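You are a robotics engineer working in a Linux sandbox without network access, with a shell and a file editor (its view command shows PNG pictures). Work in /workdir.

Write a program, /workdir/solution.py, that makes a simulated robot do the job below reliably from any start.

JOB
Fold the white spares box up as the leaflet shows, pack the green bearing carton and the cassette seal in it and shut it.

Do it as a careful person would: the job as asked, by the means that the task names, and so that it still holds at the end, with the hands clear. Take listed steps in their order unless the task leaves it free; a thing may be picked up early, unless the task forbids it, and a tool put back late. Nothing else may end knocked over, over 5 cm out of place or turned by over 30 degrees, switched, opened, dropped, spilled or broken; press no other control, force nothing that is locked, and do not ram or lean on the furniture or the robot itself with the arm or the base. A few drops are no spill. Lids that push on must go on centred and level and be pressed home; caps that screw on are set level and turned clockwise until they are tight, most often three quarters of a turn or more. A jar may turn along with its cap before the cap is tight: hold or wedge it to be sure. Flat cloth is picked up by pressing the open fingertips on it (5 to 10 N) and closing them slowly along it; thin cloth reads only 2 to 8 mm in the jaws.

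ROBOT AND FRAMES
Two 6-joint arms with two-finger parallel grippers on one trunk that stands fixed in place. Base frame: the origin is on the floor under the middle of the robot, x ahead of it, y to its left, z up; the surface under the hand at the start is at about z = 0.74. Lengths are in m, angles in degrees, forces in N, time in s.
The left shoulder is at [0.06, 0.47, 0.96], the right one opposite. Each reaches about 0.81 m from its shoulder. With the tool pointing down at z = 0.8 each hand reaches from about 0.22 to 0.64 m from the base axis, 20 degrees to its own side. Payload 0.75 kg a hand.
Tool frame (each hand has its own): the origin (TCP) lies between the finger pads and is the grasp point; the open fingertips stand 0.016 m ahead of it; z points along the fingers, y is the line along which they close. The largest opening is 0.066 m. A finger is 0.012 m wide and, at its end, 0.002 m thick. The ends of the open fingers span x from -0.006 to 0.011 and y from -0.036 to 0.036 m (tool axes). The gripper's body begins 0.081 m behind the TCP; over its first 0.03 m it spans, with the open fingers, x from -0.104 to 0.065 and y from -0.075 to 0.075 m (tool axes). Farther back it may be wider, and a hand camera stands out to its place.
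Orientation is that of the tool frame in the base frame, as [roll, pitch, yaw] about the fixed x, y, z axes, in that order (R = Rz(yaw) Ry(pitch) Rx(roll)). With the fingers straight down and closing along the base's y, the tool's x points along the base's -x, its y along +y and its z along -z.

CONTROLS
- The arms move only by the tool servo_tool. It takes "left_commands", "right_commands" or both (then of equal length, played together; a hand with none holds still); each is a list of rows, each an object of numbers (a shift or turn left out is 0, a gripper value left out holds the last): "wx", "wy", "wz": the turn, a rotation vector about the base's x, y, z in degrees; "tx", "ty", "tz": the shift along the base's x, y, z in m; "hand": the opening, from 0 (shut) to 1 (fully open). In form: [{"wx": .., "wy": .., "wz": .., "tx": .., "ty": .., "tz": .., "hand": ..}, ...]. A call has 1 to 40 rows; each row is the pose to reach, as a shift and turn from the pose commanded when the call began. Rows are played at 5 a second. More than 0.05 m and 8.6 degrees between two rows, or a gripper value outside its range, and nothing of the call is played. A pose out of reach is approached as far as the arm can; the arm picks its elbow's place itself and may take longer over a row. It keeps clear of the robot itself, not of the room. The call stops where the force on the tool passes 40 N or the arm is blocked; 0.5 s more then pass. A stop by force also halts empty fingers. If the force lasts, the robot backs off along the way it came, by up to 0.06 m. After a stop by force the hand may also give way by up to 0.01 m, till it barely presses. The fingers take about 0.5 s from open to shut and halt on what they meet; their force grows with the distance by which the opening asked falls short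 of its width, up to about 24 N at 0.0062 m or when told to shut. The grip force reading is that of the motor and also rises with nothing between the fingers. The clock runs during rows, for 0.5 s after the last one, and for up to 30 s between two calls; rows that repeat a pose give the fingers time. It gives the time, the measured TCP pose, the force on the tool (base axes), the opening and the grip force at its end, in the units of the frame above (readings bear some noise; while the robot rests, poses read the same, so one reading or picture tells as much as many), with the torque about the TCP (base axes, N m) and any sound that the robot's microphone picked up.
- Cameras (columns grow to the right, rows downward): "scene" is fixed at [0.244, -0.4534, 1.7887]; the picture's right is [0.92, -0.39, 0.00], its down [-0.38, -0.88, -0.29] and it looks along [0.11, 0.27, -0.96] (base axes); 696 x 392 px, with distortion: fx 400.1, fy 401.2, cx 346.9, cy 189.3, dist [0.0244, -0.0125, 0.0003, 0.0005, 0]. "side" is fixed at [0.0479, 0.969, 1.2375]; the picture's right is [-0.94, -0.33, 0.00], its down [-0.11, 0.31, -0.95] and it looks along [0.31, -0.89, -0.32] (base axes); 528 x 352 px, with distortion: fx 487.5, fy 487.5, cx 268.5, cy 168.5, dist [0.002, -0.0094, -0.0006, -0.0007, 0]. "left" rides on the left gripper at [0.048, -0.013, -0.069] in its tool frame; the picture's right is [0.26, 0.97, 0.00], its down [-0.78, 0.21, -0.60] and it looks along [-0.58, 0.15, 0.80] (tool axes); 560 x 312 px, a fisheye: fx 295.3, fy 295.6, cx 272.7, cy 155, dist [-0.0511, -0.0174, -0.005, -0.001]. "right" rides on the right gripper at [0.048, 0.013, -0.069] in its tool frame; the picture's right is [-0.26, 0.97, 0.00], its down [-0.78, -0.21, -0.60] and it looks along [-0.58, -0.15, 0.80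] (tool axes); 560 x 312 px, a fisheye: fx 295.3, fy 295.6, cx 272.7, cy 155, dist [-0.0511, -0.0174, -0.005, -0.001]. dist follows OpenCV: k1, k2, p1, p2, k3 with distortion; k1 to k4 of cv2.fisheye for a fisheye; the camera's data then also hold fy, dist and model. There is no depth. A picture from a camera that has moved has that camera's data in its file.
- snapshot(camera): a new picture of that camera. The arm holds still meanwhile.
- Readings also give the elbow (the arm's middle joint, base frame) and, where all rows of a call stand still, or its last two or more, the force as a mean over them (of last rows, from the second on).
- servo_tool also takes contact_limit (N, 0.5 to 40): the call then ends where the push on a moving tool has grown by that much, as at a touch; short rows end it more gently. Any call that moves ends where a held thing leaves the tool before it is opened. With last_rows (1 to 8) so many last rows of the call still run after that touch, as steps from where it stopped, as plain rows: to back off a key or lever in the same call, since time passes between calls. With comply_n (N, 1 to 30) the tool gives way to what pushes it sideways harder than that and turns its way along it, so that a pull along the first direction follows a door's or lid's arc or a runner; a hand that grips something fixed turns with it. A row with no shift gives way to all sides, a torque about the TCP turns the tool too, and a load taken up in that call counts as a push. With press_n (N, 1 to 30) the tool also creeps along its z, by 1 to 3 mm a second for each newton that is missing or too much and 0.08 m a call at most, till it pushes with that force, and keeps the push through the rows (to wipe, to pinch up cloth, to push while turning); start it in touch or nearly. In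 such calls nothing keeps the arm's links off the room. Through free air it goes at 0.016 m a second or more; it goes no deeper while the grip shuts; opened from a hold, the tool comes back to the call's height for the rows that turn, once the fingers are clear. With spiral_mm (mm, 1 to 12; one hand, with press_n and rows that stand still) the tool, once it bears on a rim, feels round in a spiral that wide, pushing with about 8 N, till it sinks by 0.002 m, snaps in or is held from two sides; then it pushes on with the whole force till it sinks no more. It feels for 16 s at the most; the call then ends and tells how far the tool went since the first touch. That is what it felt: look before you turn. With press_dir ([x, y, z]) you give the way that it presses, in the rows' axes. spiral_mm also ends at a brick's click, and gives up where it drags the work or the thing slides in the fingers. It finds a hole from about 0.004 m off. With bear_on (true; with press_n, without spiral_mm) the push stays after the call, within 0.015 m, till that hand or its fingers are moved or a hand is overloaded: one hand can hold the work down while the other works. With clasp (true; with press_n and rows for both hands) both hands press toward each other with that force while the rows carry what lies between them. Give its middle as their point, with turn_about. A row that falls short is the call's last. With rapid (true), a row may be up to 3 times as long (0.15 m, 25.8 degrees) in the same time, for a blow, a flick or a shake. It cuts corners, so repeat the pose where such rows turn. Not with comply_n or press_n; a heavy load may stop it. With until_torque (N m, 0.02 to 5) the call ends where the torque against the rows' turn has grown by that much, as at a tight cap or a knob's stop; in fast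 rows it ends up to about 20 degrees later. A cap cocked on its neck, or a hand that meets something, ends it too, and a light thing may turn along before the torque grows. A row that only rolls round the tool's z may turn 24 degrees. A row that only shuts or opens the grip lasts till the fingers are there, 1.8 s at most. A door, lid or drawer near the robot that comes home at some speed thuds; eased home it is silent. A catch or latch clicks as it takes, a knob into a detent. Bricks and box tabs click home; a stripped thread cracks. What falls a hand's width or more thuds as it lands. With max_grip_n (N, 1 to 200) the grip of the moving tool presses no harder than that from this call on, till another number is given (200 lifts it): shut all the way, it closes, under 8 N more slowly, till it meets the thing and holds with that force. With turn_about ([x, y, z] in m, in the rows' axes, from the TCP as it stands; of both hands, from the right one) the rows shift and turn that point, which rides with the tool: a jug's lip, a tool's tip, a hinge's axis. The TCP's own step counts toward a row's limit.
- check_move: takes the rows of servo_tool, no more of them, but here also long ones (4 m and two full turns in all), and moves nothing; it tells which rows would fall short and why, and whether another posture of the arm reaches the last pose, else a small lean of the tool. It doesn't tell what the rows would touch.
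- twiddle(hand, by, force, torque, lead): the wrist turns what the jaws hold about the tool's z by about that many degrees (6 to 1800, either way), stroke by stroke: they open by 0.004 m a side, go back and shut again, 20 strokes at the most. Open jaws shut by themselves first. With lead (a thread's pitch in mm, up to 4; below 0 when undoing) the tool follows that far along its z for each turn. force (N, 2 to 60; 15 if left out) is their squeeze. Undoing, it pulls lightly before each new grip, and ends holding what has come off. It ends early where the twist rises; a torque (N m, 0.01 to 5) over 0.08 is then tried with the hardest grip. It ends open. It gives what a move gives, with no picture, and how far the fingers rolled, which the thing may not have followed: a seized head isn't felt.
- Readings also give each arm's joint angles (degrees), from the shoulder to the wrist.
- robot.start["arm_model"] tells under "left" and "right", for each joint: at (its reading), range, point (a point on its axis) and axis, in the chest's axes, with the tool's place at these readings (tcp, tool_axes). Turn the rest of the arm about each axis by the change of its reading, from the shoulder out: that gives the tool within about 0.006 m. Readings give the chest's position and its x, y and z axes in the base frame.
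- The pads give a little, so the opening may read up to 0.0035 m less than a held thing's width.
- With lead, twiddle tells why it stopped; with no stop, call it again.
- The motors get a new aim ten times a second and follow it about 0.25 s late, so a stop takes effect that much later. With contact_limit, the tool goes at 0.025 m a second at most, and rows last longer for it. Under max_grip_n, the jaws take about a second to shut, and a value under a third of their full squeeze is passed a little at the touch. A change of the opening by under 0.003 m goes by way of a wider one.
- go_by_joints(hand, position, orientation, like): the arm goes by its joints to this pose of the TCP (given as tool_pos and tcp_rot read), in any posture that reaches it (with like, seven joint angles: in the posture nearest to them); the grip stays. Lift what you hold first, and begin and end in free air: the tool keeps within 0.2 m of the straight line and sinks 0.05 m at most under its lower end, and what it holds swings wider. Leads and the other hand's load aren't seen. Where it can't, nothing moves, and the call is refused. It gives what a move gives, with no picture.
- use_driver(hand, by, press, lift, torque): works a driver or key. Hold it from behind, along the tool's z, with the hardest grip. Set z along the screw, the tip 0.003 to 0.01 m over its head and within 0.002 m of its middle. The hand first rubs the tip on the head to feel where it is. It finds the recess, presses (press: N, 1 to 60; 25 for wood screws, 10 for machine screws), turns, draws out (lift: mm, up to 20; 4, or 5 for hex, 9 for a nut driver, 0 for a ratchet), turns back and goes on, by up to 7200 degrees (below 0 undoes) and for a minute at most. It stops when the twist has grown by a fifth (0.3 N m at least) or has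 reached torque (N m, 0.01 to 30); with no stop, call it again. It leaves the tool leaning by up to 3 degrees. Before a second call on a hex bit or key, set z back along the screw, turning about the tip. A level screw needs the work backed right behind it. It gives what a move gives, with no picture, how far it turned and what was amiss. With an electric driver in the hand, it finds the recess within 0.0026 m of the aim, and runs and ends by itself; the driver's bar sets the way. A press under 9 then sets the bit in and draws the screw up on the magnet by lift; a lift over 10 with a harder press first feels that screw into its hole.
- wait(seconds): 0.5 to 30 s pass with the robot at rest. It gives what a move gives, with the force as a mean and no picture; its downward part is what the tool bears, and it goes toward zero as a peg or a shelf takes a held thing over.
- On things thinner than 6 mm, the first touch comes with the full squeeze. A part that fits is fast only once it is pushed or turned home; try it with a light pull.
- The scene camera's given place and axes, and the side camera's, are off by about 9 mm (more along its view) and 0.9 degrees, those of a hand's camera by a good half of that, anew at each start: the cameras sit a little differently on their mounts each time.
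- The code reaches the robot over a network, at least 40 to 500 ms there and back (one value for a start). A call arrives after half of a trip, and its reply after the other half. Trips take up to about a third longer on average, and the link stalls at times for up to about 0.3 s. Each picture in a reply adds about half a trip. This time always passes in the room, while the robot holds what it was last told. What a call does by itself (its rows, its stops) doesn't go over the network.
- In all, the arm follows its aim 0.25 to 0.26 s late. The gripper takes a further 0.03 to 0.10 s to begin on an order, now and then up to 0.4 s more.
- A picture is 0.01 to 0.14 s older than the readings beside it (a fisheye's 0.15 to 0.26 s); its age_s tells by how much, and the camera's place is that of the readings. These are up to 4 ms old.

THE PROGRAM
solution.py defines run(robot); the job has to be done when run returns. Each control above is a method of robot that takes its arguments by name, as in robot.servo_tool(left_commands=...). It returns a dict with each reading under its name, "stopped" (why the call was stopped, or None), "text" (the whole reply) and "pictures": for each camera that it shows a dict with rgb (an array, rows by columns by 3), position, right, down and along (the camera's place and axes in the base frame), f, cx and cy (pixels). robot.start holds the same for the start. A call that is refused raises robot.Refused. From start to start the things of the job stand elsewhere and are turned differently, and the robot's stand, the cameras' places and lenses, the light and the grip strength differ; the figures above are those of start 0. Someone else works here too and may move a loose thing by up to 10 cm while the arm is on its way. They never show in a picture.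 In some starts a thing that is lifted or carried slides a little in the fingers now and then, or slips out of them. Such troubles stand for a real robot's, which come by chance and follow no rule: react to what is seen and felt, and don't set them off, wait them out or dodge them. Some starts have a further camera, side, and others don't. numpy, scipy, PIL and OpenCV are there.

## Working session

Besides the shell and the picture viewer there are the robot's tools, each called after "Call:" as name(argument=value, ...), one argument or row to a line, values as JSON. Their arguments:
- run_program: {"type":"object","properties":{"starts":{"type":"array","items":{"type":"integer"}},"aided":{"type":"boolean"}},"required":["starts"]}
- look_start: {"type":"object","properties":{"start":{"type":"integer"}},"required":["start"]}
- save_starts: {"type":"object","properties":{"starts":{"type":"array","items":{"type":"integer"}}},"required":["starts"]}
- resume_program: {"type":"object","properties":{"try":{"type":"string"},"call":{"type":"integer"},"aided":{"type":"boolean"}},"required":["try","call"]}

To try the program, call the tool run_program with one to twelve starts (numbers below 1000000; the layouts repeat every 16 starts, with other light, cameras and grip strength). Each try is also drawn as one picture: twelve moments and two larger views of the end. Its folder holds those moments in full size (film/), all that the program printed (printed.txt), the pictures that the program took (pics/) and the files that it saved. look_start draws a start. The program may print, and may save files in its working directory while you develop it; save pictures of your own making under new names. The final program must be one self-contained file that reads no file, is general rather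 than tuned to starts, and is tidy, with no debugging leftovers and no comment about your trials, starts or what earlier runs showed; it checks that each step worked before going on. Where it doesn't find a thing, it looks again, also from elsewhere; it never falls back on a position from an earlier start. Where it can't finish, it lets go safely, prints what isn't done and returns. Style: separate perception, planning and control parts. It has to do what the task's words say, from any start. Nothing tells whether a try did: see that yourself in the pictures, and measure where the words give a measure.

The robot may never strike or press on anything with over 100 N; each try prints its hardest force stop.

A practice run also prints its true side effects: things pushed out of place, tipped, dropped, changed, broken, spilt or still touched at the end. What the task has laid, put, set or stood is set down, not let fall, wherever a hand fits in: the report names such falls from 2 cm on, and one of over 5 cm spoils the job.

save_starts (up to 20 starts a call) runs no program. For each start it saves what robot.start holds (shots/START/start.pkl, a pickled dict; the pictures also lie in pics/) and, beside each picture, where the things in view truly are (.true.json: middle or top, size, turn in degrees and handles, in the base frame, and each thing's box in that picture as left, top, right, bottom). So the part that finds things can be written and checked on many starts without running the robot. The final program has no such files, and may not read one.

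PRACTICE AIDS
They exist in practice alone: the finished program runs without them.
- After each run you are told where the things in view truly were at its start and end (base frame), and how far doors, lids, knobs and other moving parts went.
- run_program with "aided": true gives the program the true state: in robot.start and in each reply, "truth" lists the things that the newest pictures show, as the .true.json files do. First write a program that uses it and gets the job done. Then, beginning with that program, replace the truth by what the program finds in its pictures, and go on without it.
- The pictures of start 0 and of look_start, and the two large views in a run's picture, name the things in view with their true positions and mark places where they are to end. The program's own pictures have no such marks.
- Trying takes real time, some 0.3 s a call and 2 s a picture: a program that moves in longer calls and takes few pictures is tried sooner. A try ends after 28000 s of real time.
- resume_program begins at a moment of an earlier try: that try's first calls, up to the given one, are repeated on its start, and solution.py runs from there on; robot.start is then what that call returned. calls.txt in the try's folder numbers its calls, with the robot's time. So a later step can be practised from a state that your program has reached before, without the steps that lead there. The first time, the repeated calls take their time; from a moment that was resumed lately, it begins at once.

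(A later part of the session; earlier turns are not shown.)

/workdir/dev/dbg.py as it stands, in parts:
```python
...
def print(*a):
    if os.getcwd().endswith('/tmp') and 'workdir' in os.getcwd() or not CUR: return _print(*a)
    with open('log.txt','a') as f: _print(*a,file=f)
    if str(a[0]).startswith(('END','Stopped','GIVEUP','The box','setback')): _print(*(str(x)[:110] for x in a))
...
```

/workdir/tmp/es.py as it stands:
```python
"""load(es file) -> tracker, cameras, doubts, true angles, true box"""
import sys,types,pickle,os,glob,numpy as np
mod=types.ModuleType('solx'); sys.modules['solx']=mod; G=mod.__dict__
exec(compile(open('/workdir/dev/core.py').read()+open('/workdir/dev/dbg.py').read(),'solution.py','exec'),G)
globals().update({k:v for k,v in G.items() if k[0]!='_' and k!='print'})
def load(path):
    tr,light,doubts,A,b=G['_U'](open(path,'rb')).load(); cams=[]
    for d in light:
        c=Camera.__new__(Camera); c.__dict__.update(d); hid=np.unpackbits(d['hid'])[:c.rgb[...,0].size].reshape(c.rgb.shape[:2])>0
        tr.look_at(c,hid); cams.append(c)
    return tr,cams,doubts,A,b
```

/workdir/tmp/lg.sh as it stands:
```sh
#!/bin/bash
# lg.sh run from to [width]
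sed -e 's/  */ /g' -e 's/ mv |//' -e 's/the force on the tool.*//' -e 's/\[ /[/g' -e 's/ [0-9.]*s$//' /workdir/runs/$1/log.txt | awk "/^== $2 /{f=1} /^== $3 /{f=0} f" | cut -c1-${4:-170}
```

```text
truly, at the start (base frame, m): white spares box middle [0.414, -0.09, 0.741], turned 140.0 degrees; green bearing carton middle [0.505, 0.299, 0.754], turned 95.0 degrees; white spares box inside top [0.413, -0.092, 0.743], turned 140.0 degrees; cassette seal middle [0.409, 0.296, 0.752], turned -88.0 degrees; white spares box back wall middle [0.333, -0.188, 0.741], turned to -0.0 degrees (shut 90.0, open 0.0); white spares box right side middle [0.321, -0.012, 0.741], turned to 0.0 degrees (shut 90.0, open 0.0); white spares box right back ear middle [0.24, -0.109, 0.741], turned to 0.0 degrees (shut 90.0, open 0.0); white spares box right front ear middle [0.403, 0.085, 0.741], turned to 0.0 degrees (shut 90.0, open 0.0); blue order tray middle [0.457, 0.298, 0.746], turned 92.0 degrees; white spares box left side middle [0.508, -0.168, 0.741], turned to -0.0 degrees (shut 90.0, open 0.0); white spares box left back ear middle [0.426, -0.265, 0.741], turned to 0.0 degrees (shut 90.0, open 0.0); white spares box front wall middle [0.495, 0.007, 0.741], turned to -0.0 degrees (shut 90.0, open 0.0); white spares box lid middle [0.255, -0.281, 0.741], turned to -0.0 degrees (shut 90.0, open 0.0); white spares box right lid wing middle [0.167, -0.212, 0.741], turned to 0.0 degrees (shut 90.0, open 0.0); white spares box wall top middle [0.514, 0.029, 0.741], turned to -0.0 degrees (shut 90.0, open 0.0); white spares box inner wall middle [0.532, 0.05, 0.741], turned to -0.0 degrees (shut 90.0, open 0.0)
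truly, at the end (base frame, m): white spares box middle [0.351, -0.135, 0.741], turned -160.0 degrees; green bearing carton middle [0.372, -0.108, 0.753], turned 35.0 degrees; white spares box inside top [0.351, -0.137, 0.743], turned -160.0 degrees; teal t-shirt middle [0.423, 0.552, 0.794], its own corners (two of the hem, then the upper outer ends) [[0.483, 0.559, 0.746], [0.472, 0.585, 0.745], [0.504, 0.553, 0.758], [0.461, 0.648, 0.783]], the middle of its top edge [0.403, 0.602, 0.848], 10% lying open; grey laundry tote middle [0.53, 0.54, 0.782], turned 180.0 degrees; white spares box right back ear middle [0.319, -0.251, 0.767], turned to 90.2 degrees (shut 90.0, open 0.0); white spares box back wall middle [0.385, -0.232, 0.767], turned to 88.1 degrees (shut 90.0, open 0.0); blue order tray middle [0.461, 0.302, 0.746], turned 92.0 degrees; red t-shirt middle [0.64, 0.531, 0.796], its own corners (two of the hem, then the upper outer ends) [[0.701, 0.468, 0.745], [0.694, 0.515, 0.746], [0.643, 0.65, 0.745], [0.736, 0.531, 0.745]], the middle of its top edge [0.634, 0.598, 0.817], 12% lying open; white spares box right lid wing middle [0.265, -0.17, 0.768], turned to 87.9 degrees (shut 90.0, open 0.0); white spares box right side middle [0.26, -0.168, 0.767], turned to 89.6 degrees (shut 90.0, open 0.0); orange cloth middle [0.611, -0.698, 0.758], its own corners [[0.595, -0.716, 0.741], [0.55, -0.639, 0.741], [0.63, -0.608, 0.741], [0.65, -0.773, 0.741]], 26% lying open
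truly, parts that move: white spares box back wall turns from 90 (shut) to 0 (open) degrees: -0 at the start, -1 to 90.5 on the way, 88.1 at the end; white spares box right side turns from 90 (shut) to 0 (open) degrees: 0 at the start, 0 to 144.5 on the way, 89.6 at the end; white spares box right back ear turns from 90 (shut) to 0 (open) degrees: 0 at the start, -19.6 to 141.6 on the way, 90.2 at the end; white spares box right front ear turns from 90 (shut) to 0 (open) degrees: 0 at the start, -19.2 to 128.1 on the way, 89.6 at the end; white spares box left side turns from 90 (shut) to 0 (open) degrees: -0 at the start, -0 to 143.2 on the way, 89.6 at the end; white spares box left back ear turns from 90 (shut) to 0 (open) degrees: 0 at the start, -15.6 to 142.4 on the way, 90.2 at the end; white spares box front wall turns from 90 (shut) to 0 (open) degrees: -0 at the start, -1.2 to 91 on the way, 89.4 at the end; white spares box lid turns from 90 (shut) to 0 (open) degrees: -0 at the start, -0.3 to 93.9 on the way, 93.9 at the end
The box is folded, packed and shut.
END call 557 t 1753.8 {'front': 91, 'rim': 82, 'inner': 97, 'back': 88, 'lid': 91, 'flap': 100, 'far': 89, 'ffe': 90, 'fbe': 83, 'fw

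start 45: the program ran to its end; ended at 1780 s after 760 calls; force stops 0; side effects: none; picture: runs/060_start45/film.png
truly, at the start (base frame, m): white spares box middle [0.493, -0.195, 0.741], turned -162.0 degrees; green bearing carton middle [0.456, 0.095, 0.754], turned -37.0 degrees; white spares box inside top [0.494, -0.197, 0.743], turned -162.0 degrees; cassette seal middle [0.518, 0.168, 0.752], turned 140.0 degrees; white spares box inner wall middle [0.437, -0.021, 0.741], turned to 0.0 degrees (shut 90.0, open 0.0); blue order tray middle [0.487, 0.131, 0.746], turned -40.0 degrees; white spares box wall top middle [0.445, -0.048, 0.741], turned to -0.0 degrees (shut 90.0, open 0.0); white spares box front wall middle [0.454, -0.075, 0.741], turned to -0.0 degrees (shut 90.0, open 0.0); white spares box right front ear middle [0.338, -0.111, 0.741], turned to -0.0 degrees (shut 90.0, open 0.0); white spares box right side middle [0.377, -0.233, 0.741], turned to 0.0 degrees (shut 90.0, open 0.0); white spares box left front ear middle [0.57, -0.037, 0.741], turned to -0.0 degrees (shut 90.0, open 0.0); white spares box right back ear middle [0.416, -0.353, 0.741], turned to 0.0 degrees (shut 90.0, open 0.0); white spares box back wall middle [0.532, -0.316, 0.741], turned to -0.0 degrees (shut 90.0, open 0.0); white spares box left side middle [0.609, -0.158, 0.741], turned to 0.0 degrees (shut 90.0, open 0.0)
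truly, at the end (base frame, m): white spares box middle [0.404, -0.14, 0.741], turned -178.0 degrees; green bearing carton middle [0.456, 0.095, 0.754], turned -37.0 degrees; white spares box inside top [0.404, -0.142, 0.743], turned -178.0 degrees; cassette seal middle [0.518, 0.168, 0.752], turned 140.0 degrees; white spares box lid flap middle [0.418, -0.505, 0.742], turned to 0.0 degrees (shut 90.0, open 0.0); white spares box right lid wing middle [0.302, -0.396, 0.742], turned to 0.0 degrees (shut 90.0, open 0.0); teal t-shirt middle [0.523, 0.452, 0.794], its own corners (two of the hem, then the upper outer ends) [[0.583, 0.459, 0.746], [0.572, 0.485, 0.745], [0.604, 0.453, 0.758], [0.561, 0.548, 0.783]], the middle of its top edge [0.503, 0.502, 0.848], 10% lying open; white spares box lid middle [0.414, -0.388, 0.742], turned to -0.0 degrees (shut 90.0, open 0.0); white spares box right back ear middle [0.34, -0.243, 0.767], turned to 84.7 degrees (shut 90.0, open 0.0); white spares box left lid wing middle [0.526, -0.387, 0.742], turned to 0.6 degrees (shut 90.0, open 0.0); white spares box back wall middle [0.409, -0.266, 0.742], turned to 0.0 degrees (shut 90.0, open 0.0); white spares box left back ear middle [0.477, -0.238, 0.767], turned to 85.3 degrees (shut 90.0, open 0.0); grey laundry tote middle [0.63, 0.44, 0.782], turned 180.0 degrees
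truly, parts that move: white spares box inner wall turns from 90 (shut) to 0 (open) degrees: 0 at the start, 0 to 109.8 on the way, 86.2 at the end; white spares box wall top turns from 90 (shut) to 0 (open) degrees: -0 at the start, -0.1 to 94.5 on the way, 93 at the end; white spares box front wall turns from 90 (shut) to 0 (open) degrees: -0 at the start, -3.1 to 91.9 on the way, 89.4 at the end; white spares box right front ear turns from 90 (shut) to 0 (open) degrees: -0 at the start, -15.7 to 124.1 on the way, 89.6 at the end; white spares box right side turns from 90 (shut) to 0 (open) degrees: 0 at the start, 0 to 143.3 on the way, 89.8 at the end; white spares box left front ear turns from 90 (shut) to 0 (open) degrees: -0 at the start, -15.8 to 128 on the way, 89.6 at the end; white spares box right back ear turns from 90 (shut) to 0 (open) degrees: 0 at the start, -16.2 to 135.4 on the way, 84.7 at the end; white spares box back wall turns from 90 (shut) to 0 (open) degrees: -0 at the start, -2.4 to 7.4 on the way, 0 at the end
Stopped: five tries were not enough to roll the inner wall over until its tabs click. Not done: roll the inner
END call 760 t 1780.3 {'front': 80, 'rim': 6, 'inner': 90, 'back': 0, 'lid': 0, 'flap': 0, 'far': 89, 'ffe': 90, 'fbe': 91, 'fw': 0,

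start 32: the program ran to its end; ended at 1805 s after 646 calls; force stops 1, the hardest at 40 N; side effects: none; picture: runs/060_start32/film.png
truly, at the start (base frame, m): white spares box middle [0.514, -0.236, 0.741], turned 172.0 degrees; green bearing carton middle [0.369, 0.177, 0.754], turned -149.0 degrees; white spares box inside top [0.514, -0.237, 0.743], turned 172.0 degrees; cassette seal middle [0.414, 0.093, 0.752], turned 28.0 degrees; white spares box right side middle [0.393, -0.219, 0.741], turned to 0.0 degrees (shut 90.0, open 0.0); white spares box right back ear middle [0.376, -0.344, 0.741], turned to 0.0 degrees (shut 90.0, open 0.0); blue order tray middle [0.392, 0.135, 0.746], turned -152.0 degrees; white spares box back wall middle [0.496, -0.361, 0.741], turned to -0.0 degrees (shut 90.0, open 0.0); white spares box right front ear middle [0.411, -0.093, 0.741], turned to -0.0 degrees (shut 90.0, open 0.0); white spares box front wall middle [0.531, -0.11, 0.741], turned to -0.0 degrees (shut 90.0, open 0.0); white spares box wall top middle [0.535, -0.082, 0.741], turned to -0.0 degrees (shut 90.0, open 0.0); white spares box left side middle [0.634, -0.253, 0.741], turned to 0.0 degrees (shut 90.0, open 0.0); white spares box inner wall middle [0.539, -0.054, 0.741], turned to 0.0 degrees (shut 90.0, open 0.0); white spares box right lid wing middle [0.369, -0.47, 0.741], turned to 0.0 degrees (shut 90.0, open 0.0); white spares box left back ear middle [0.617, -0.378, 0.741], turned to 0.0 degrees (shut 90.0, open 0.0); white spares box lid middle [0.48, -0.482, 0.741], turned to 0.0 degrees (shut 90.0, open 0.0)
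truly, at the end (base frame, m): white spares box middle [0.346, -0.134, 0.741], turned -160.0 degrees; green bearing carton middle [0.363, -0.143, 0.753], turned -160.0 degrees; white spares box inside top [0.347, -0.135, 0.743], turned -160.0 degrees; cassette seal middle [0.309, -0.095, 0.751], turned 21.0 degrees; teal t-shirt middle [0.423, 0.452, 0.794], its own corners (two of the hem, then the upper outer ends) [[0.483, 0.459, 0.746], [0.472, 0.485, 0.745], [0.504, 0.453, 0.758], [0.461, 0.548, 0.783]], the middle of its top edge [0.403, 0.502, 0.848], 10% lying open; white spares box right lid wing middle [0.344, -0.398, 0.779], turned to 86.1 degrees (shut 90.0, open 0.0); white spares box lid flap middle [0.467, -0.462, 0.792], turned to 60.5 degrees (shut 90.0, open 0.0); white spares box lid middle [0.432, -0.366, 0.759], turned to 4.7 degrees (shut 90.0, open 0.0); grey laundry tote middle [0.53, 0.44, 0.782], turned 180.0 degrees; white spares box right back ear middle [0.316, -0.252, 0.767], turned to 85.6 degrees (shut 90.0, open 0.0); white spares box left lid wing middle [0.518, -0.334, 0.779], turned to 90.3 degrees (shut 90.0, open 0.0); white spares box back wall middle [0.39, -0.253, 0.743], turned to 3.8 degrees (shut 90.0, open 0.0); red t-shirt middle [0.64, 0.431, 0.796], its own corners (two of the hem, then the upper outer ends) [[0.701, 0.368, 0.745], [0.694, 0.415, 0.746], [0.643, 0.55, 0.745], [0.736, 0.431, 0.745]], the middle of its top edge [0.634, 0.498, 0.817], 12% lying open
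truly, parts that move: white spares box right side turns from 90 (shut) to 0 (open) degrees: 0 at the start, -0.1 to 143.5 on the way, 89.1 at the end; white spares box right back ear turns from 90 (shut) to 0 (open) degrees: 0 at the start, -16.9 to 140.9 on the way, 85.6 at the end; white spares box back wall turns from 90 (shut) to 0 (open) degrees: -0 at the start, -1.4 to 87.6 on the way, 3.8 at the end; white spares box right front ear turns from 90 (shut) to 0 (open) degrees: -0 at the start, -16.5 to 127.6 on the way, 89.6 at the end; white spares box front wall turns from 90 (shut) to 0 (open) degrees: -0 at the start, -1 to 91 on the way, 89.4 at the end; white spares box wall top turns from 90 (shut) to 0 (open) degrees: -0 at the start, -0.2 to 88.7 on the way, 87.7 at the end; white spares box left side turns from 90 (shut) to 0 (open) degrees: 0 at the start, -0.1 to 144.3 on the way, 89 at the end; white spares box inner wall turns from 90 (shut) to 0 (open) degrees: 0 at the start, 0 to 110.2 on the way, 91.5 at the end
setback: stopped in row 4 (left hand): the force on the tool passed its limit at 40 N (the readings are from a
setback: the left hand cannot reach [0.369 0.122 0.78 ]
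setback: the left hand cannot reach [0.368 0.111 0.78 ]
setback: stopped in row 18 (right hand): the arm was blocked (hand on something outside); the commanded pose i
setback: the box is not where it was
setback: the right hand finds no posture with enough room
setback: the right hand finds no posture with enough room
setback: the right hand finds no posture with enough room
Stopped: five tries were not enough to shut the lid. Not done: shut the lid.
END call 646 t 1805.0 {'front': 85, 'rim': 82, 'inner': 97, 'back': 4, 'lid': 5, 'flap': 60, 'far': 89, 'ffe': 90, 'fbe': 85, 'fw':

start 40: the program ran to its end; ended at 1645 s after 595 calls; force stops 0; side effects: none; picture: runs/060_start40/film.png
truly, at the start (base frame, m): white spares box middle [0.447, -0.102, 0.741], turned 179.0 degrees; green bearing carton middle [0.63, 0.25, 0.754], turned 57.0 degrees; white spares box inside top [0.447, -0.104, 0.743], turned 179.0 degrees; cassette seal middle [0.553, 0.307, 0.752], turned -126.0 degrees; white spares box right side middle [0.326, -0.101, 0.741], turned to 0.0 degrees (shut 90.0, open 0.0); white spares box back wall middle [0.446, -0.229, 0.741], turned to -0.0 degrees (shut 90.0, open 0.0); white spares box right back ear middle [0.325, -0.227, 0.741], turned to 0.0 degrees (shut 90.0, open 0.0); white spares box front wall middle [0.448, 0.024, 0.741], turned to -0.0 degrees (shut 90.0, open 0.0); white spares box right front ear middle [0.327, 0.026, 0.741], turned to -0.0 degrees (shut 90.0, open 0.0); teal t-shirt middle [0.473, 0.602, 0.794], its own corners (two of the hem, then the upper outer ends) [[0.533, 0.609, 0.746], [0.522, 0.635, 0.745], [0.554, 0.603, 0.758], [0.511, 0.698, 0.783]], the middle of its top edge [0.453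, 0.652, 0.848], 10% lying open; white spares box left side middle [0.569, -0.103, 0.741], turned to 0.0 degrees (shut 90.0, open 0.0); white spares box wall top middle [0.449, 0.053, 0.741], turned to -0.0 degrees (shut 90.0, open 0.0); white spares box left back ear middle [0.568, -0.23, 0.741], turned to 0.0 degrees (shut 90.0, open 0.0); white spares box inner wall middle [0.449, 0.081, 0.741], turned to 0.0 degrees (shut 90.0, open 0.0); white spares box lid middle [0.445, -0.351, 0.741], turned to 0.0 degrees (shut 90.0, open 0.0); white spares box left front ear middle [0.57, 0.024, 0.741], turned to -0.0 degrees (shut 90.0, open 0.0)
truly, at the end (base frame, m): white spares box middle [0.366, -0.119, 0.741], turned -160.0 degrees; green bearing carton middle [0.384, -0.12, 0.753], turned 49.0 degrees; white spares box inside top [0.367, -0.121, 0.743], turned -160.0 degrees; cassette seal middle [0.33, -0.081, 0.751], turned -176.0 degrees; teal t-shirt middle [0.473, 0.602, 0.794], its own corners (two of the hem, then the upper outer ends) [[0.533, 0.609, 0.746], [0.522, 0.635, 0.745], [0.554, 0.603, 0.758], [0.511, 0.698, 0.783]], the middle of its top edge [0.453, 0.652, 0.848], 10% lying open; grey laundry tote middle [0.58, 0.59, 0.782], turned 180.0 degrees; white spares box right back ear middle [0.335, -0.235, 0.767], turned to 89.4 degrees (shut 90.0, open 0.0); white spares box back wall middle [0.401, -0.216, 0.767], turned to 87.6 degrees (shut 90.0, open 0.0)
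truly, parts that move: white spares box right side turns from 90 (shut) to 0 (open) degrees: 0 at the start, 0 to 143.3 on the way, 89.6 at the end; white spares box back wall turns from 90 (shut) to 0 (open) degrees: -0 at the start, -1 to 90.5 on the way, 87.6 at the end; white spares box right back ear turns from 90 (shut) to 0 (open) degrees: 0 at the start, -16.3 to 141.9 on the way, 89.4 at the end; white spares box front wall turns from 90 (shut) to 0 (open) degrees: -0 at the start, -1.6 to 91.9 on the way, 89.4 at the end; white spares box right front ear turns from 90 (shut) to 0 (open) degrees: -0 at the start, -15.8 to 128.2 on the way, 89.6 at the end; white spares box left side turns from 90 (shut) to 0 (open) degrees: 0 at the start, -0.2 to 143.8 on the way, 89.6 at the end; white spares box wall top turns from 90 (shut) to 0 (open) degrees: -0 at the start, -0.3 to 88 on the way, 87.1 at the end; white spares box left back ear turns from 90 (shut) to 0 (open) degrees: 0 at the start, -17.7 to 142.8 on the way, 89.4 at the end
The box is folded, packed and shut.
END call 595 t 1644.9 {'front': 92, 'rim': 82, 'inner': 97, 'back': 89, 'lid': 94, 'flap': 59, 'far': 89, 'ffe': 90, 'fbe': 86, 'fw'
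```

```bash
cd /workdir && for s in 33 35 37 39 41 42 44 46 36 45 32 40; do echo -n "$s: "; grep '^== ' runs/060_start$s/log.txt | sed -e 's/.*t=//' | awk 'NR>1{printf "%d ", $1-p} {p=$1} END{print ""}'; done; tmp/lg.sh 060_start41 17 99 170
```

```text
33: 222 83 58 50 97 71 75 68 53 137 76 76 112 97 88 43 37 
35: 345 88 87 49 104 77 82 82 70 161 65 71 128 115 86 74 40 
37: 133 119 49 48 89 64 81 77 69 232 91 82 124 90 82 41 38 
39: 148 88 53 53 105 79 87 88 74 137 81 80 126 111 91 43 44 
41: 143 125 51 50 102 71 90 73 92 117 70 75 102 96 105 89 45 
42: 135 119 48 47 85 71 86 82 68 104 75 75 103 88 78 39 39 
44: 157 117 49 48 84 63 73 69 57 228 64 74 103 99 69 42 38 
46: 169 333 84 152 87 63 81 83 100 167 99 73 102 111 80 38 38 
36: 147 134 51 50 102 69 90 113 75 117 84 86 126 122 102 48 47 
45: 200 125 64 50 104 80 72 86 71 
32: 152 152 47 47 95 61 81 66 68 103 75 78 113 99 92 107 37 
40: 154 118 49 49 82 63 78 66 54 113 76 71 129 114 93 40 37 
== 17 shut the lid: call 521 t=1557.50
 lid_swing right room 5 tilt 46 to 90 br 180 tip [0. -199. 27.] table:5(b8) joints:26(b0) (0.0s)
 front_stop left room 1 tilt 24 to -90 br 0 tip [0. 132. 30.] flap:1(b4) joints:11(b0) (0.0s)
 524 est s0.81/292 l0.80/64 box [363.4 -123.9 21.2] err [0.4 4.1 1.2] rim=82~0.0T88 inner=97~0.0T91
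 527 l [0 132 33] e[0.4 -0.9 2.7] F[-3 6 3] w60 [363 -129 741 20 0]
 531 est s0.77/261 r0.67/30 box [364.3 -126.3 21.9] err [0.3 3.7 1.9] rim=82~0.0T88 inner=97~0.0T91 flap=66~1.5T55
 533 r [1 -93 56] e[0.9 -4.8 -0.7] F[7 -3 -2] w52 back=90 fbe=90 lid=49 nbe=90 [364 -130 741 20 0]
 539 est s0.46/134 l0.41/61 box [364.8 -126.8 21.4] err [4.8 -4.8 0.4] rim=82~0.0T88 inner=97~0.0T91 lid=60~1.5(0.32)T46 flap=65~1.5T55
 545 l [1 65 143] e[0.6 0.7 -0.9] F[3 -2 7] w59 | r [1 -81 60] e[0.6 6.6 2.8] F[-1 -1 0] w52 back=82 flap=51 lid=62 [360 -121 741 21 0]
 546 l [1 68 136] e[0.9 -3.2 22. ] F[3 -2 10] w57 | r [2 -83 60] e[1.4 5. 2.8] F[1 -2 -1] w52 flap=50 lid=64 [362 -124 741 21 0]
 547 l [1 70 123] e[0.8 -2.7 21.5] F[1 1 9] w57 | r [4 -87 60] e[3.3 0.2 3. ] F[4 -4 -1] w52 flap=48 lid=68 [364 -129 741 21 0]
 548 l [-5 65 112] e[-4.6 -4.1 21.4] F[0 4 7] w53 | r [5 -91 60] e[4.9 -3.3 3.4] F[2 -9 -1] w53 back=84 fw=90 flap=62 lid=70 [363 -134 741 24 0]
 549 l [-8 68 100] e[-7.8 -3.8 21.3] F[-2 5 9] w53 | r [6 -93 60] e[5.4 -4.9 3.6] F[3 -9 -2] w53 lid=73 [362 -137 741 25 0]
 550 l [-10 75 69] e[-9.7 0.7 2.6] F[-5 8 9] w57 | r [7 -96 60] e[6.6 -8.2 3.5] F[2 -11 1] w53 back=86 flap=47 lid=82 [364 -141 741 25 0]
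 551 l [-1 86 62] e[-1.3 5.3 -7. ] F[-9 12 2] w48 | r [9 -102 60] e[8.1 -14. 2.9] F[8 -5 0] w53 flap=-6 lid=89 [372 -144 741 23 0]
 552 l [1 91 57] e[0.9 4.4 -3.7] F[7 -9 -3] w60 | r [6 -92 60] e[5.7 -4.7 3.1] F[6 -2 -2] w52 back=90 flap=2 lid=86 [369 -137 741 22 0]
 553 l [1 89 48] e[1.1 2.1 4.7] F[-1 6 17] w60 | r [6 -93 60] e[5.6 -5.4 3.1] F[6 -4 -3] w53 back=89 lid=90 [369 -137 741 22 0]
 555 l [1 89 45] e[1.4 1.9 1.7] F[-4 5 13] w60 flap=-30 [369 -137 741 22 0]
 562 est s0.72/191 box [370.9 -133.2 22.5] err [1.9 3.8 1.5] back=81~2.2(0.64)T83 lid=74~3.9(0.64)T62 flap=61~5.7(0.73)
 562 bearing carton by scene: False q0.35 [0.3842 -0.1319 37. ] true ([0.387, -0.146, 0.753], 36.0)
 562 cassette seal by scene: False q0.35 [0.3273 -0.0861 0. ] true ([0.333, -0.099, 0.751], -175.0)
 564 est s0.69/180 r0.88/91 box [371.2 -134.2 22.4] err [2.2 2.8 1.4] back=83~1.4(0.77)T83 lid=56~1.6(0.77)T62 flap=48~4.6(0.67)
 566 est s0.83/204 r0.90/68 box [371.4 -134.6 22.5] err [2.4 2.4 1.5] back=84~1.1(0.94)T83 lid=60~1.4(0.94)T62 flap=10~5.5(0.85)
 front_stop left room 3 tilt 24 to -90 br 0 tip [-0. 132. 30.] flap:3(b10) joints:12(b0) (0.1s)
 570 est s0.83/195 l0.80/51 box [371.4 -134. 22.5] err [2.4 3. 1.5] rim=82~0.0T88 inner=97~0.0T91 flap=10~4.5T-4
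 front_stop left room 2 tilt 24 to -90 br 0 tip [0. 132. 30.] flap:2(b10) joints:12(b0) (0.0s)
 573 l [0 132 33] e[0.4 -0.6 3.2] F[-4 7 4] w60 back=82 flap=-4 lid=62 [370 -138 741 21 0]
 576 est s0.77/173 r0.83/60 box [372.3 -135.7 22.6] err [2.3 3.3 1.6] rim=82~0.0T88 inner=97~0.0T91 flap=4~2.6T-4
 578 r [-2 -88 53] e[-1.9 -0.9 -1.3] F[9 -1 -5] w52 back=85 flap=-6 lid=68 [370 -140 741 21 0]
 583 est s0.82/142 l0.84/63 box [373.9 -139.1 22.4] err [3.9 -1.1 0.4] rim=82~0.0T88 inner=97~0.0T91 lid=61~1.0(0.86)T66 flap=2~2.3T-5
 588 l [0 64 171] e[-0. 0.6 -1.1] F[11 -18 0] w52 | r [2 -83 57] e[1.6 0. 2.2] F[0 -1 -4] w52 flap=-2 [369 -138 741 22 0]
 589 l [-1 74 145] e[-1.3 -0.3 1.4] F[5 -8 -2] w59 | r [2 -82 57] e[2. 1.2 3. ] F[2 0 -3] w52 lid=73 [369 -138 741 22 0]
 590 l [-1 68 105] e[-0.9 -4.6 2.8] F[8 -12 -2] w49 | r [3 -68 61] e[2.5 15. 6.2] F[4 0 -4] w52 lid=81 [364 -125 741 22 0]
 591 l [-1 65 94] e[-1.1 -4.1 2.9] F[7 -10 -4] w41 | r [3 -68 61] e[2.6 15.3 6.5] F[4 0 -4] w52 back=87 lid=84 [364 -125 741 22 0]
 592 l [-1 68 82] e[-0.7 -3.9 2.8] F[6 -8 -5] w41 | r [3 -67 61] e[2.5 15.7 6.4] F[4 1 -4] w52 lid=88 [364 -125 741 22 0]
 593 l [0 69 72] e[0.1 -5. 5. ] F[0 -1 7] w43 | r [3 -67 61] e[2.5 15.9 6.6] F[4 0 -4] w52 flap=-9 lid=92 [364 -125 741 22 0]
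 594 l [1 81 66] e[0.8 0.7 -2.4] F[-6 10 1] w47 | r [3 -83 59] e[3.4 0.2 4.7] F[3 0 -2] w52 back=89 flap=-5 lid=90 [363 -123 741 22 0]
 595 l [1 84 67] e[0.6 -2.9 6.1] F[8 -13 1] w59 | r [3 -83 59] e[3.4 0.1 4.8] F[3 0 -2] w52 [362 -121 741 22 0]
 596 l [1 82 62] e[0.9 -5.6 18.4] F[-1 4 26] w60 | r [4 -83 59] e[3.5 0.2 5. ] F[4 0 -3] w52 flap=-45 lid=93 rim=89 [362 -121 741 22 0]
 598 l [0 82 61] e[0.4 -4.9 17.4] F[-3 3 28] w58 inner=87 rim=92 [363 -122 741 22 0]
 604 est s0.79/210 box [370.6 -130.7 22.9] err [7.6 -9.7 0.9] back=96~2.2(0.93)T84 lid=56~2.4(0.93) flap=17~6.0(0.90)
 604 bearing carton by scene: False q0.35 [0.3842 -0.1319 37. ] true ([0.382, -0.131, 0.753], 37.0)
 604 cassette seal by scene: False q0.35 [0.3273 -0.0861 0. ] true ([0.327, -0.084, 0.751], -175.0)
 606 est s0.81/206 r0.74/85 box [370.2 -130.1 22.9] err [7.2 -9.1 0.9] back=98~1.8(0.92)T84 lid=53~1.9(0.92) flap=2~3.0(0.78)
 609 est s0.75/223 r0.95/76 box [370.4 -130.5 22.9] err [7.4 -9.5 0.9] back=101~1.3(0.87)T84 lid=52~1.6(0.87) flap=-4~2.8(0.84)
 613 est s0.76/192 l0.28/71 box [369.9 -137.5 23.9] err [7.9 -9.5 0.9] front=63~1.0T89 rim=82~0.0T92 inner=97~0.0T87 back=101~1.0T84 lid=52~1.3T68
 615 l [0 133 31] e[0.2 0. 1.1] F[-4 5 3] w60 back=84 flap=-1 lid=66 [362 -128 741 23 0]
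 618 est s0.71/188 r0.33/64 box [371. -139.9 24.3] err [9. -11.9 1.3] front=64~1.0T89 rim=82~0.0T92 inner=97~0.0T87 back=101~0.7T84 lid=51~0.9T66 fbe=105~3.0T89 nbe=107~3
 620 r [-2 -85 55] e[-1.9 3.7 -2.3] F[6 0 -4] w52 [362 -128 741 23 0]
 626 est s0.41/133 l0.14/71 box [368.9 -140.4 23.9] err [20.9 -42.4 1.9] front=64~1.1T89 rim=82~0.0T92 inner=97~0.0T87 back=89~1.0T82 lid=72~1.6(0.23)T62 fbe=105~3.0T89 n
setback: the box is not where it was
 627 l [0 64 206] e[-0.8 2.3 0.1] F[-1 -1 -4] w66 lid=62 [348 -98 741 22 0]
 629 r [5 -92 59] e[1.1 -3.5 0.4] F[-1 0 -4] w66 [348 -98 741 22 0]
 633 est s0.33/160 box [367.9 -139. 23.5] err [19.9 -41. 1.5] back=81~3.8(0.23)T82 lid=76~3.8(0.23) flap=16~9.7(0.17) nbe=107~3.6T89
 633 bearing carton by scene: False q0.35 [0.3842 -0.1319 37. ] true ([0.367, -0.109, 0.753], 37.0)
 633 cassette seal by scene: False q0.35 [0.3273 -0.0861 0. ] true ([0.311, -0.06, 0.751], -175.0)
 635 est s0.33/161 r0.16/58 box [367.8 -138.9 23.5] err [19.8 -40.9 1.5] back=84~3.4(0.21)T82 lid=71~3.5(0.21) flap=28~9.8(0.11) nbe=107~3.6T89
 638 est s0.33/160 r0.38/78 box [368. -139.4 23.4] err [20. -41.4 1.4] back=82~3.2(0.33)T82 lid=75~3.2(0.33) flap=39~4.8(0.46) nbe=107~3.6T89
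 choose side_grip right failed -15
 option 18 [-13. 16.] worst q [30. 62. 58. 28. 64. 85.] tip [101. -20. 20.] lid:-13(b4) far wing:-6(b3)
 option 13 [-13. 16.] worst q [30. 62. 57. 28. 65. -94.] tip [101. -20. 20.] lid:-13(b9) far wing:-6(b8)
setback: the right hand finds no posture with enough room
 640 est s0.35/160 box [367.4 -137.9 23.6] err [19.4 -39.9 1.6] nbe=107~4.1T89
 640 bearing carton by scene: False q0.35 [0.3842 -0.1319 37. ] true ([0.367, -0.109, 0.753], 37.0)
 640 cassette seal by scene: False q0.35 [0.3273 -0.0861 0. ] true ([0.311, -0.06, 0.751], -175.0)
 642 est s0.35/160 r0.00/67 box [367.4 -137.9 23.6] err [19.4 -39.9 1.6] nbe=107~4.1T89
 644 est s0.35/160 r0.06/79 box [367.4 -137.9 23.6] err [19.4 -39.9 1.6] nbe=107~4.1T89
Stopped: the box is not to be seen. Not done: shut the lid.
END call 645 t 1919.2 {'front': 64, 'rim': 82, 'inner': 97, 'back': 82, 'lid': 75, 'flap': 39, 'far': 89, 'ffe': 90, 'fbe': 105, 'fw': 93, 'near': 89, 'nfe': 90, 'nbe': 1
```

```bash
cd /workdir && tmp/lg.sh 060_start32 14 99 170 | head -90
```

```text
== 14 fold in the flap: call 464 t=1288.10
 pin left room 6 tilt 22 to -87 br -55 tip [-29. 35. 5.] lid:6(b23) other:6(b26) (0.6s)
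 467 est s0.92/285 l0.84/115 box [351.1 -134.3 19.9] err [-0.9 2.7 -0.1] rim=82~0.0T88 inner=97~0.0T91 flap=0~0.6T-12
 471 l [-29 33 6] e[0.3 -1.8 1.3] F[-2 4 20] w0 [353 -138 741 20 0]
 475 est s0.93/300 r0.97/93 box [350.6 -133.4 20. ] err [-1.4 2.6 0. ] rim=82~0.0T88 inner=97~0.0T91 flap=0~0.6T-12
 479 r [2 -169 241] e[1.5 -2.9 1.4] F[7 8 1] w36 flap=56 lid=14 [352 -135 741 20 0]
 484 est s0.88/336 box [349.4 -130.4 20.1] err [-1.6 2.6 0.1] back=28~2.3(0.93)T34 lid=15~2.5(0.95)T6 flap=50~4.4(0.88)T56
 486 est s0.80/368 r0.87/225 box [349.2 -130.2 20.2] err [-1.8 2.8 0.2] back=30~1.9(0.82)T34 lid=11~2.4(0.82)T6 flap=54~1.3(0.72)T56
 489 est s0.81/363 r0.97/68 box [349.2 -130.3 20.2] err [-1.8 2.7 0.2] back=31~1.8(0.84)T34 lid=11~2.3(0.84)T6 flap=53~1.8(0.66)T56
== 15 pack the bearing carton: call 490 t=1380.80
 492 bearing carton by left: True q0.70 [0.3676 0.1788 31. ] true ([0.369, 0.177, 0.754], -149.0)
 packing left room 3 tilt 35 to -79 br -79 tip [125. 278. 9.] joints:3(b0) table:27(b3) (0.1s)
 495 est s0.89/337 l0.90/58 box [349.5 -130.3 20.1] err [-1.5 2.7 0.1] rim=82~0.0T88 inner=97~0.0T91
 495 bearing carton by left: True q0.50 [0.3651 0.1804 -57. ] true ([0.369, 0.177, 0.754], -149.0)
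 packing left room 2 tilt 35 to -77 br -77 tip [123. 281. 9.] joints:2(b0) table:27(b8) (0.1s)
 497 l [122 279 10] e[-0.7 -1.9 0.8] F[-3 2 2] w55 lid=6 [351 -133 741 20 0]
 498 l [122 283 37] e[-1.2 2.5 -2.4] F[6 -4 -8] w55 [351 -133 741 20 0]
 499 l [123 282 79] e[-0. 1. -0.6] F[1 -2 -5] w55 [351 -133 741 20 0]
 500 l [124 281 10] e[1.1 0.5 0.4] F[-3 3 5] w66 [351 -133 741 20 0]
setback: the left hand cannot reach [0.369 0.122 0.78 ]
 502 l [125 280 82] e[-0.4 -0.2 0.4] F[0 -1 -4] w66 [351 -133 741 20 0]
 505 est s0.87/337 box [349.3 -130.2 20.2] err [-1.7 2.8 0.2]
 507 bearing carton by left: True q0.70 [0.3661 0.1796 31. ] true ([0.368, 0.178, 0.754], -149.0)
 packing left room 3 tilt 35 to -79 br -79 tip [124. 279. 9.] joints:3(b0) table:27(b8) (0.1s)
 510 est s0.86/342 l0.91/55 box [349.4 -130.1 20.2] err [-1.6 2.9 0.2] rim=82~0.0T88 inner=97~0.0T91
 510 bearing carton by left: True q0.52 [0.364 0.1824 -58. ] true ([0.368, 0.178, 0.754], -149.0)
 packing left room 3 tilt 35 to -78 br -78 tip [123. 283. 9.] joints:3(b0) far:42(b8) (0.1s)
 512 l [121 282 10] e[-1.1 -0.8 0.8] F[-2 3 2] w55 [351 -133 741 20 0]
 513 l [121 284 39] e[-1.3 0.9 -0.7] F[6 -4 -8] w55 [351 -133 741 20 0]
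 514 l [122 282 79] e[-0.6 -1. -0.7] F[2 -2 -4] w55 [351 -133 741 20 0]
 515 l [123 283 10] e[0.6 0.1 0.7] F[-2 1 4] w66 [351 -133 741 20 0]
setback: the left hand cannot reach [0.368 0.111 0.78 ]
 517 l [124 282 84] e[0.1 -0.3 0.4] F[2 -2 -4] w66 [351 -133 741 20 0]
 520 est s0.88/336 box [349.3 -129.9 20.2] err [-1.7 3.1 0.2]
 522 bearing carton by left: True q0.70 [0.3652 0.1797 31. ] true ([0.367, 0.179, 0.754], -150.0)
 packing left room 3 tilt 35 to -79 br -79 tip [123. 280. 9.] joints:3(b0) table:27(b3) (0.1s)
 525 est s0.87/336 l0.88/59 box [349.3 -129.9 20.1] err [-1.7 3.1 0.1] rim=82~0.0T88 inner=97~0.0T91
 525 bearing carton by left: True q0.48 [0.3631 0.1821 -59. ] true ([0.367, 0.179, 0.754], -150.0)
 527 l [122 282 10] e[0.8 -0.8 0.4] F[-4 3 6] w55 [351 -133 741 20 0]
 528 l [122 286 37] e[0.8 3.4 -2.6] F[6 -4 -8] w55 [351 -133 741 20 0]
 529 l [14 -18 71] e[-1.1 2.8 -3.3] F[-6 12 1] w55 [351 -133 741 20 0]
 531 est s0.90/267 l0.87/77 box [349.8 -129.2 19.9] err [-1.2 3.8 -0.1] rim=82~0.0T88 inner=97~0.0T91
 532 l [15 -21 8] e[0.2 0.4 0. ] F[-4 8 7] w66 [351 -134 741 20 0]
 534 bearing carton by left: True q0.46 [0.3663 -0.1837 -16. ] true ([0.369, -0.142, 0.753], -161.0)
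 537 est s0.89/336 box [348.8 -131. 20.2] err [-2.2 3. 0.2]
 537 bearing carton by scene: True q0.79 [0.37 -0.1396 20. ] true ([0.369, -0.142, 0.753], -161.0)
== 16 pack the cassette seal: call 538 t=1488.00
 540 cassette seal by left: True q0.94 [0.4111 0.0933 0. ] true ([0.414, 0.092, 0.752], 28.0)
 543 est s0.88/337 l0.82/78 box [348.8 -131.1 20.2] err [-2.2 2.9 0.2] rim=82~0.0T88 inner=97~0.0T91
 543 cassette seal by left: True q0.92 [0.4126 0.094 0. ] true ([0.414, 0.092, 0.752], 28.0)
 545 l [137 184 8] e[-1.1 0.8 -0.8] F[-5 5 6] w52 [351 -134 741 20 0]
 546 l [139 182 58] e[0.5 -2.1 1. ] F[1 0 -6] w52 [351 -134 741 20 0]
 547 l [-19 40 73] e[-0.7 -2.9 -0.3] F[-4 11 1] w52 [351 -134 741 20 0]
 549 est s0.95/275 l0.85/67 box [349.1 -131.2 20.1] err [-1.9 2.8 0.1] rim=82~0.0T88 inner=97~0.0T91
 550 l [-17 44 6] e[1.1 1.1 -1.4] F[-2 6 11] w66 [350 -135 741 20 0]
 552 cassette seal by left: True q0.98 [0.3115 -0.0902 0. ] true ([0.313, -0.094, 0.751], 21.0)
 554 est s0.89/336 box [348.2 -132.2 20.3] err [-1.8 2.8 0.3]
== 17 shut the lid: call 555 t=1525.30
 lid_swing right room -1 tilt 46 to 90 br -180 tip [-0. -203. 20.] table:-1(b8) joints:26(b0) (0.0s)
 front_stop left room 2 tilt 24 to -90 br 0 tip [0. 132. 30.] flap:2(b4) joints:13(b0) (0.0s)
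 558 est s0.88/335 l0.74/62 box [348. -132.1 20.3] err [-2. 2.9 0.3] rim=82~0.0T88 inner=97~0.0T91
 lid_swing right room -1 tilt 46 to 90 br 180 tip [-0. -203. 20.] table:-1(b8) joints:26(b0) (0.0s)
 564 l [2 133 29] e[1.8 0.5 -0.5] F[-3 8 3] w60 [350 -135 741 20 0]
 ! 566 stopped in row 18 (right hand): the arm was blocked (hand on something outside); []
setback: stopped in row 18 (right hand): the arm was blocked (hand on something outside); the commanded pose is now the measured one
 567 l [3 138 27] e[-0.3 0.8 -0.4] F[-1 1 0] w66 flap=108 lid=11 [333 -138 742 10 0]
 569 r [16 -295 93] e[1.2 1.2 1.7] F[3 -1 -4] w66 flap=79 lid=8 [322 -116 741 12 0]
 574 est s0.54/380 box [328.5 -160.9 11.3] err [6.5 -44.9 -0.7] back=30~3.9(0.64)T5 lid=10~4.5(0.68)T6 flap=65~1.5(0.88)T62 fw=103~1.5T90
 574 bearing carton by scene: True q0.79 [0.3399 -0.1254 11. ] true ([0.34, -0.127, 0.753], -168.0)
 574 cassette seal by scene: True q0.90 [0.2902 -0.0688 0. ] true ([0.292, -0.072, 0.751], 13.0)
 576 est s0.54/380 r0.29/274 box [328.5 -161. 11.3] err [6.5 -45. -0.7] back=30~3.5(0.44)T5 lid=9~4.1(0.46)T6 flap=65~1.7(0.45)T62 fw=103~1.1T90
 579 est s0.54/380 r0.15/68 box [328.5 -160.8 11.3] err [6.5 -44.8 -0.7] back=31~3.2(0.53)T5 lid=9~3.8(0.56)T6 flap=65~1.7(0.63)T62 fw=103~0.9T90
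 583 est s0.51/244 r0.60/53 box [329.2 -160.1 12. ] err [7.2 -44.1 -0. ] rim=82~0.0T88 inner=97~0.0T91 back=30~3.1T5 fw=104~0.9T90
 585 r [99 -21 19] e[1.1 -0.8 -0.6] F[9 6 1] w2 back=5 lid=6 [324 -115 742 12 0]
 586 r [124 11 19] e[3.7 -4.4 -0.7] F[-10 -10 4] w2 [337 -94 742 20 0]
 587 r [99 -20 19] e[1.2 0.4 -1.3] F[-7 -8 2] w30 [337 -94 741 20 0]
 590 est s0.54/406 box [349. -134.2 18.5] err [12. -40.2 -1.5] back=30~3.3T5 fw=104~1.4T90
 590 bearing carton by scene: True q0.79 [0.3555 -0.1004 19. ] true ([0.355, -0.104, 0.753], -161.0)
 590 cassette seal by scene: True q0.92 [0.2989 -0.0527 0. ] true ([0.301, -0.055, 0.751], 20.0)
 592 est s0.54/408 r0.16/129 box [348.9 -133.5 18.6] err [11.9 -39.5 -1.4] back=30~3.2T5 flap=67~1.5T62 fw=103~1.1T90
 594 est s0.54/408 r0.32/145 box [348.7 -132.9 18.6] err [11.7 -38.9 -1.4] back=30~3.1T5 flap=67~1.3T62 fw=103~0.9T90
 lid_swing right room -6 tilt 46 to 90 br -180 tip [-0. -205. 16.] table:-6(b8) joints:27(b0) (0.0s)
 front_stop left room 1 tilt 24 to -90 br 0 tip [-0. 132. 30.] flap:1(b4) joints:13(b0) (0.0s)
 598 est s0.56/408 l0.11/65 box [349. -132.9 18.5] err [12. -38.9 -1.5] rim=82~0.0T88 inner=97~0.0T92 back=30~3.0T5
 601 l [1 131 31] e[0.8 -1.1 1. ] F[-4 6 3] w60 [337 -94 741 20 0]
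 605 est s0.58/334 r0.63/27 box [334.8 -93.2 18.2] err [-2.2 0.8 -1.8] rim=82~0.0T88 inner=97~0.0T92 back=30~1.3T4 flap=68~1.2T61 fw=104~0.8T90
setback: the box is not where it was
 606 l [1 86 32] e[0.1 -1.5 0.9] F[-3 7 3] w66 flap=61 [337 -94 741 20 0]
 608 r [1 -267 71] e[-0.7 0.2 -1.6] F[-2 0 2] w66 [337 -94 741 20 0]
 613 est s0.77/368 box [334.9 -92.6 19.4] err [-2.1 1.4 -0.6] back=20~2.8(0.73)T4 lid=-1~3.1(0.71)T5 flap=49~2.2(0.66)T60 fw=102~1.1T90
```

```bash
cd /workdir/tmp && cat > tab.py <<'E'
import sys,re,glob,pickle
from es import G
run=sys.argv[1]; steps=list(map(int,sys.argv[2].split(','))); keys=sys.argv[3].split(',')
for d in sorted(glob.glob(f'/workdir/runs/{run}_*')):
    calls={int(l.split()[1]):int(re.search(r'call (\d+)',l)[1]) for l in open(d+'/log.txt') if l.startswith('== ')}
    es=sorted((int(f[-7:-4]),f) for f in glob.glob(d+'/es_*.pkl')); out=d[-2:]
    for k in steps:
        if k not in calls: continue
        f=[f for n,f in es if n<=calls.get(k+1,9999)][-1]
        tr,_,_,A,b=G['_U'](open(f,'rb')).load()
        out+=f' |{k}: '+' '.join(f"{A[x]:.0f}" if x in A else '?' for x in keys)
    print(out)
E
python tab.py 060 10,11,12,13,14,17 "back,lid,flap,far wing,near wing"
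```

```text
32 |10: -0 12 1 1 1 |11: 35 18 -0 1 1 |12: 34 18 -19 90 1 |13: 32 7 -12 90 86 |14: 34 6 56 90 86 |17: 4 5 60 90 86
33 |10: -0 12 0 1 1 |11: 32 18 -0 1 1 |12: 31 17 -18 89 1 |13: 34 19 -4 89 89 |14: 38 19 54 89 89 |17: 88 ? ? ? ?
35 |10: 0 10 1 1 1 |11: 36 16 -0 1 1 |12: 35 16 -15 88 1 |13: 37 17 -2 87 88 |14: 39 17 54 87 88 |17: 88 ? ? ? 88
36 |10: -0 12 0 1 1 |11: 34 18 -0 1 1 |12: 32 18 -0 91 1 |13: 34 16 -3 91 88 |14: 38 16 55 91 88 |17: 88 ? ? ? 88
37 |10: -0 12 0 1 1 |11: 35 18 -0 1 1 |12: 34 18 -19 90 1 |13: 34 14 -19 90 87 |14: 39 15 54 90 87 |17: 88 ? ? ? ?
39 |10: -0 12 0 1 1 |11: 37 18 -0 1 1 |12: 36 18 -19 91 1 |13: 36 18 -15 91 87 |14: 39 19 54 90 87 |17: 88 ? ? ? ?
40 |10: -0 11 0 1 0 |11: 34 18 -0 1 0 |12: 33 17 1 92 0 |13: 33 18 -2 92 88 |14: 40 19 54 91 88 |17: 88 ? ? ? ?
41 |10: -0 12 0 1 0 |11: 36 18 -0 1 0 |12: 34 18 1 91 0 |13: 34 10 -3 91 87 |14: 37 11 56 91 87 |17: 82 ? ? ? 87
42 |10: -0 12 1 1 1 |11: 33 18 -0 1 1 |12: 32 18 -17 88 1 |13: 32 12 -17 88 87 |14: 38 14 55 88 87 |17: 88 ? ? ? ?
44 |10: -0 12 0 1 0 |11: 35 18 -0 1 0 |12: 34 18 -19 90 0 |13: 34 18 -6 89 87 |14: 39 19 53 89 87 |17: 88 ? ? ? ?
45
46 |10: -0 12 0 1 1 |11: 37 18 -0 1 1 |12: 36 18 1 91 1 |13: 37 15 -15 91 87 |14: 38 15 54 91 87 |17: 88 ? ? ? ?
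```

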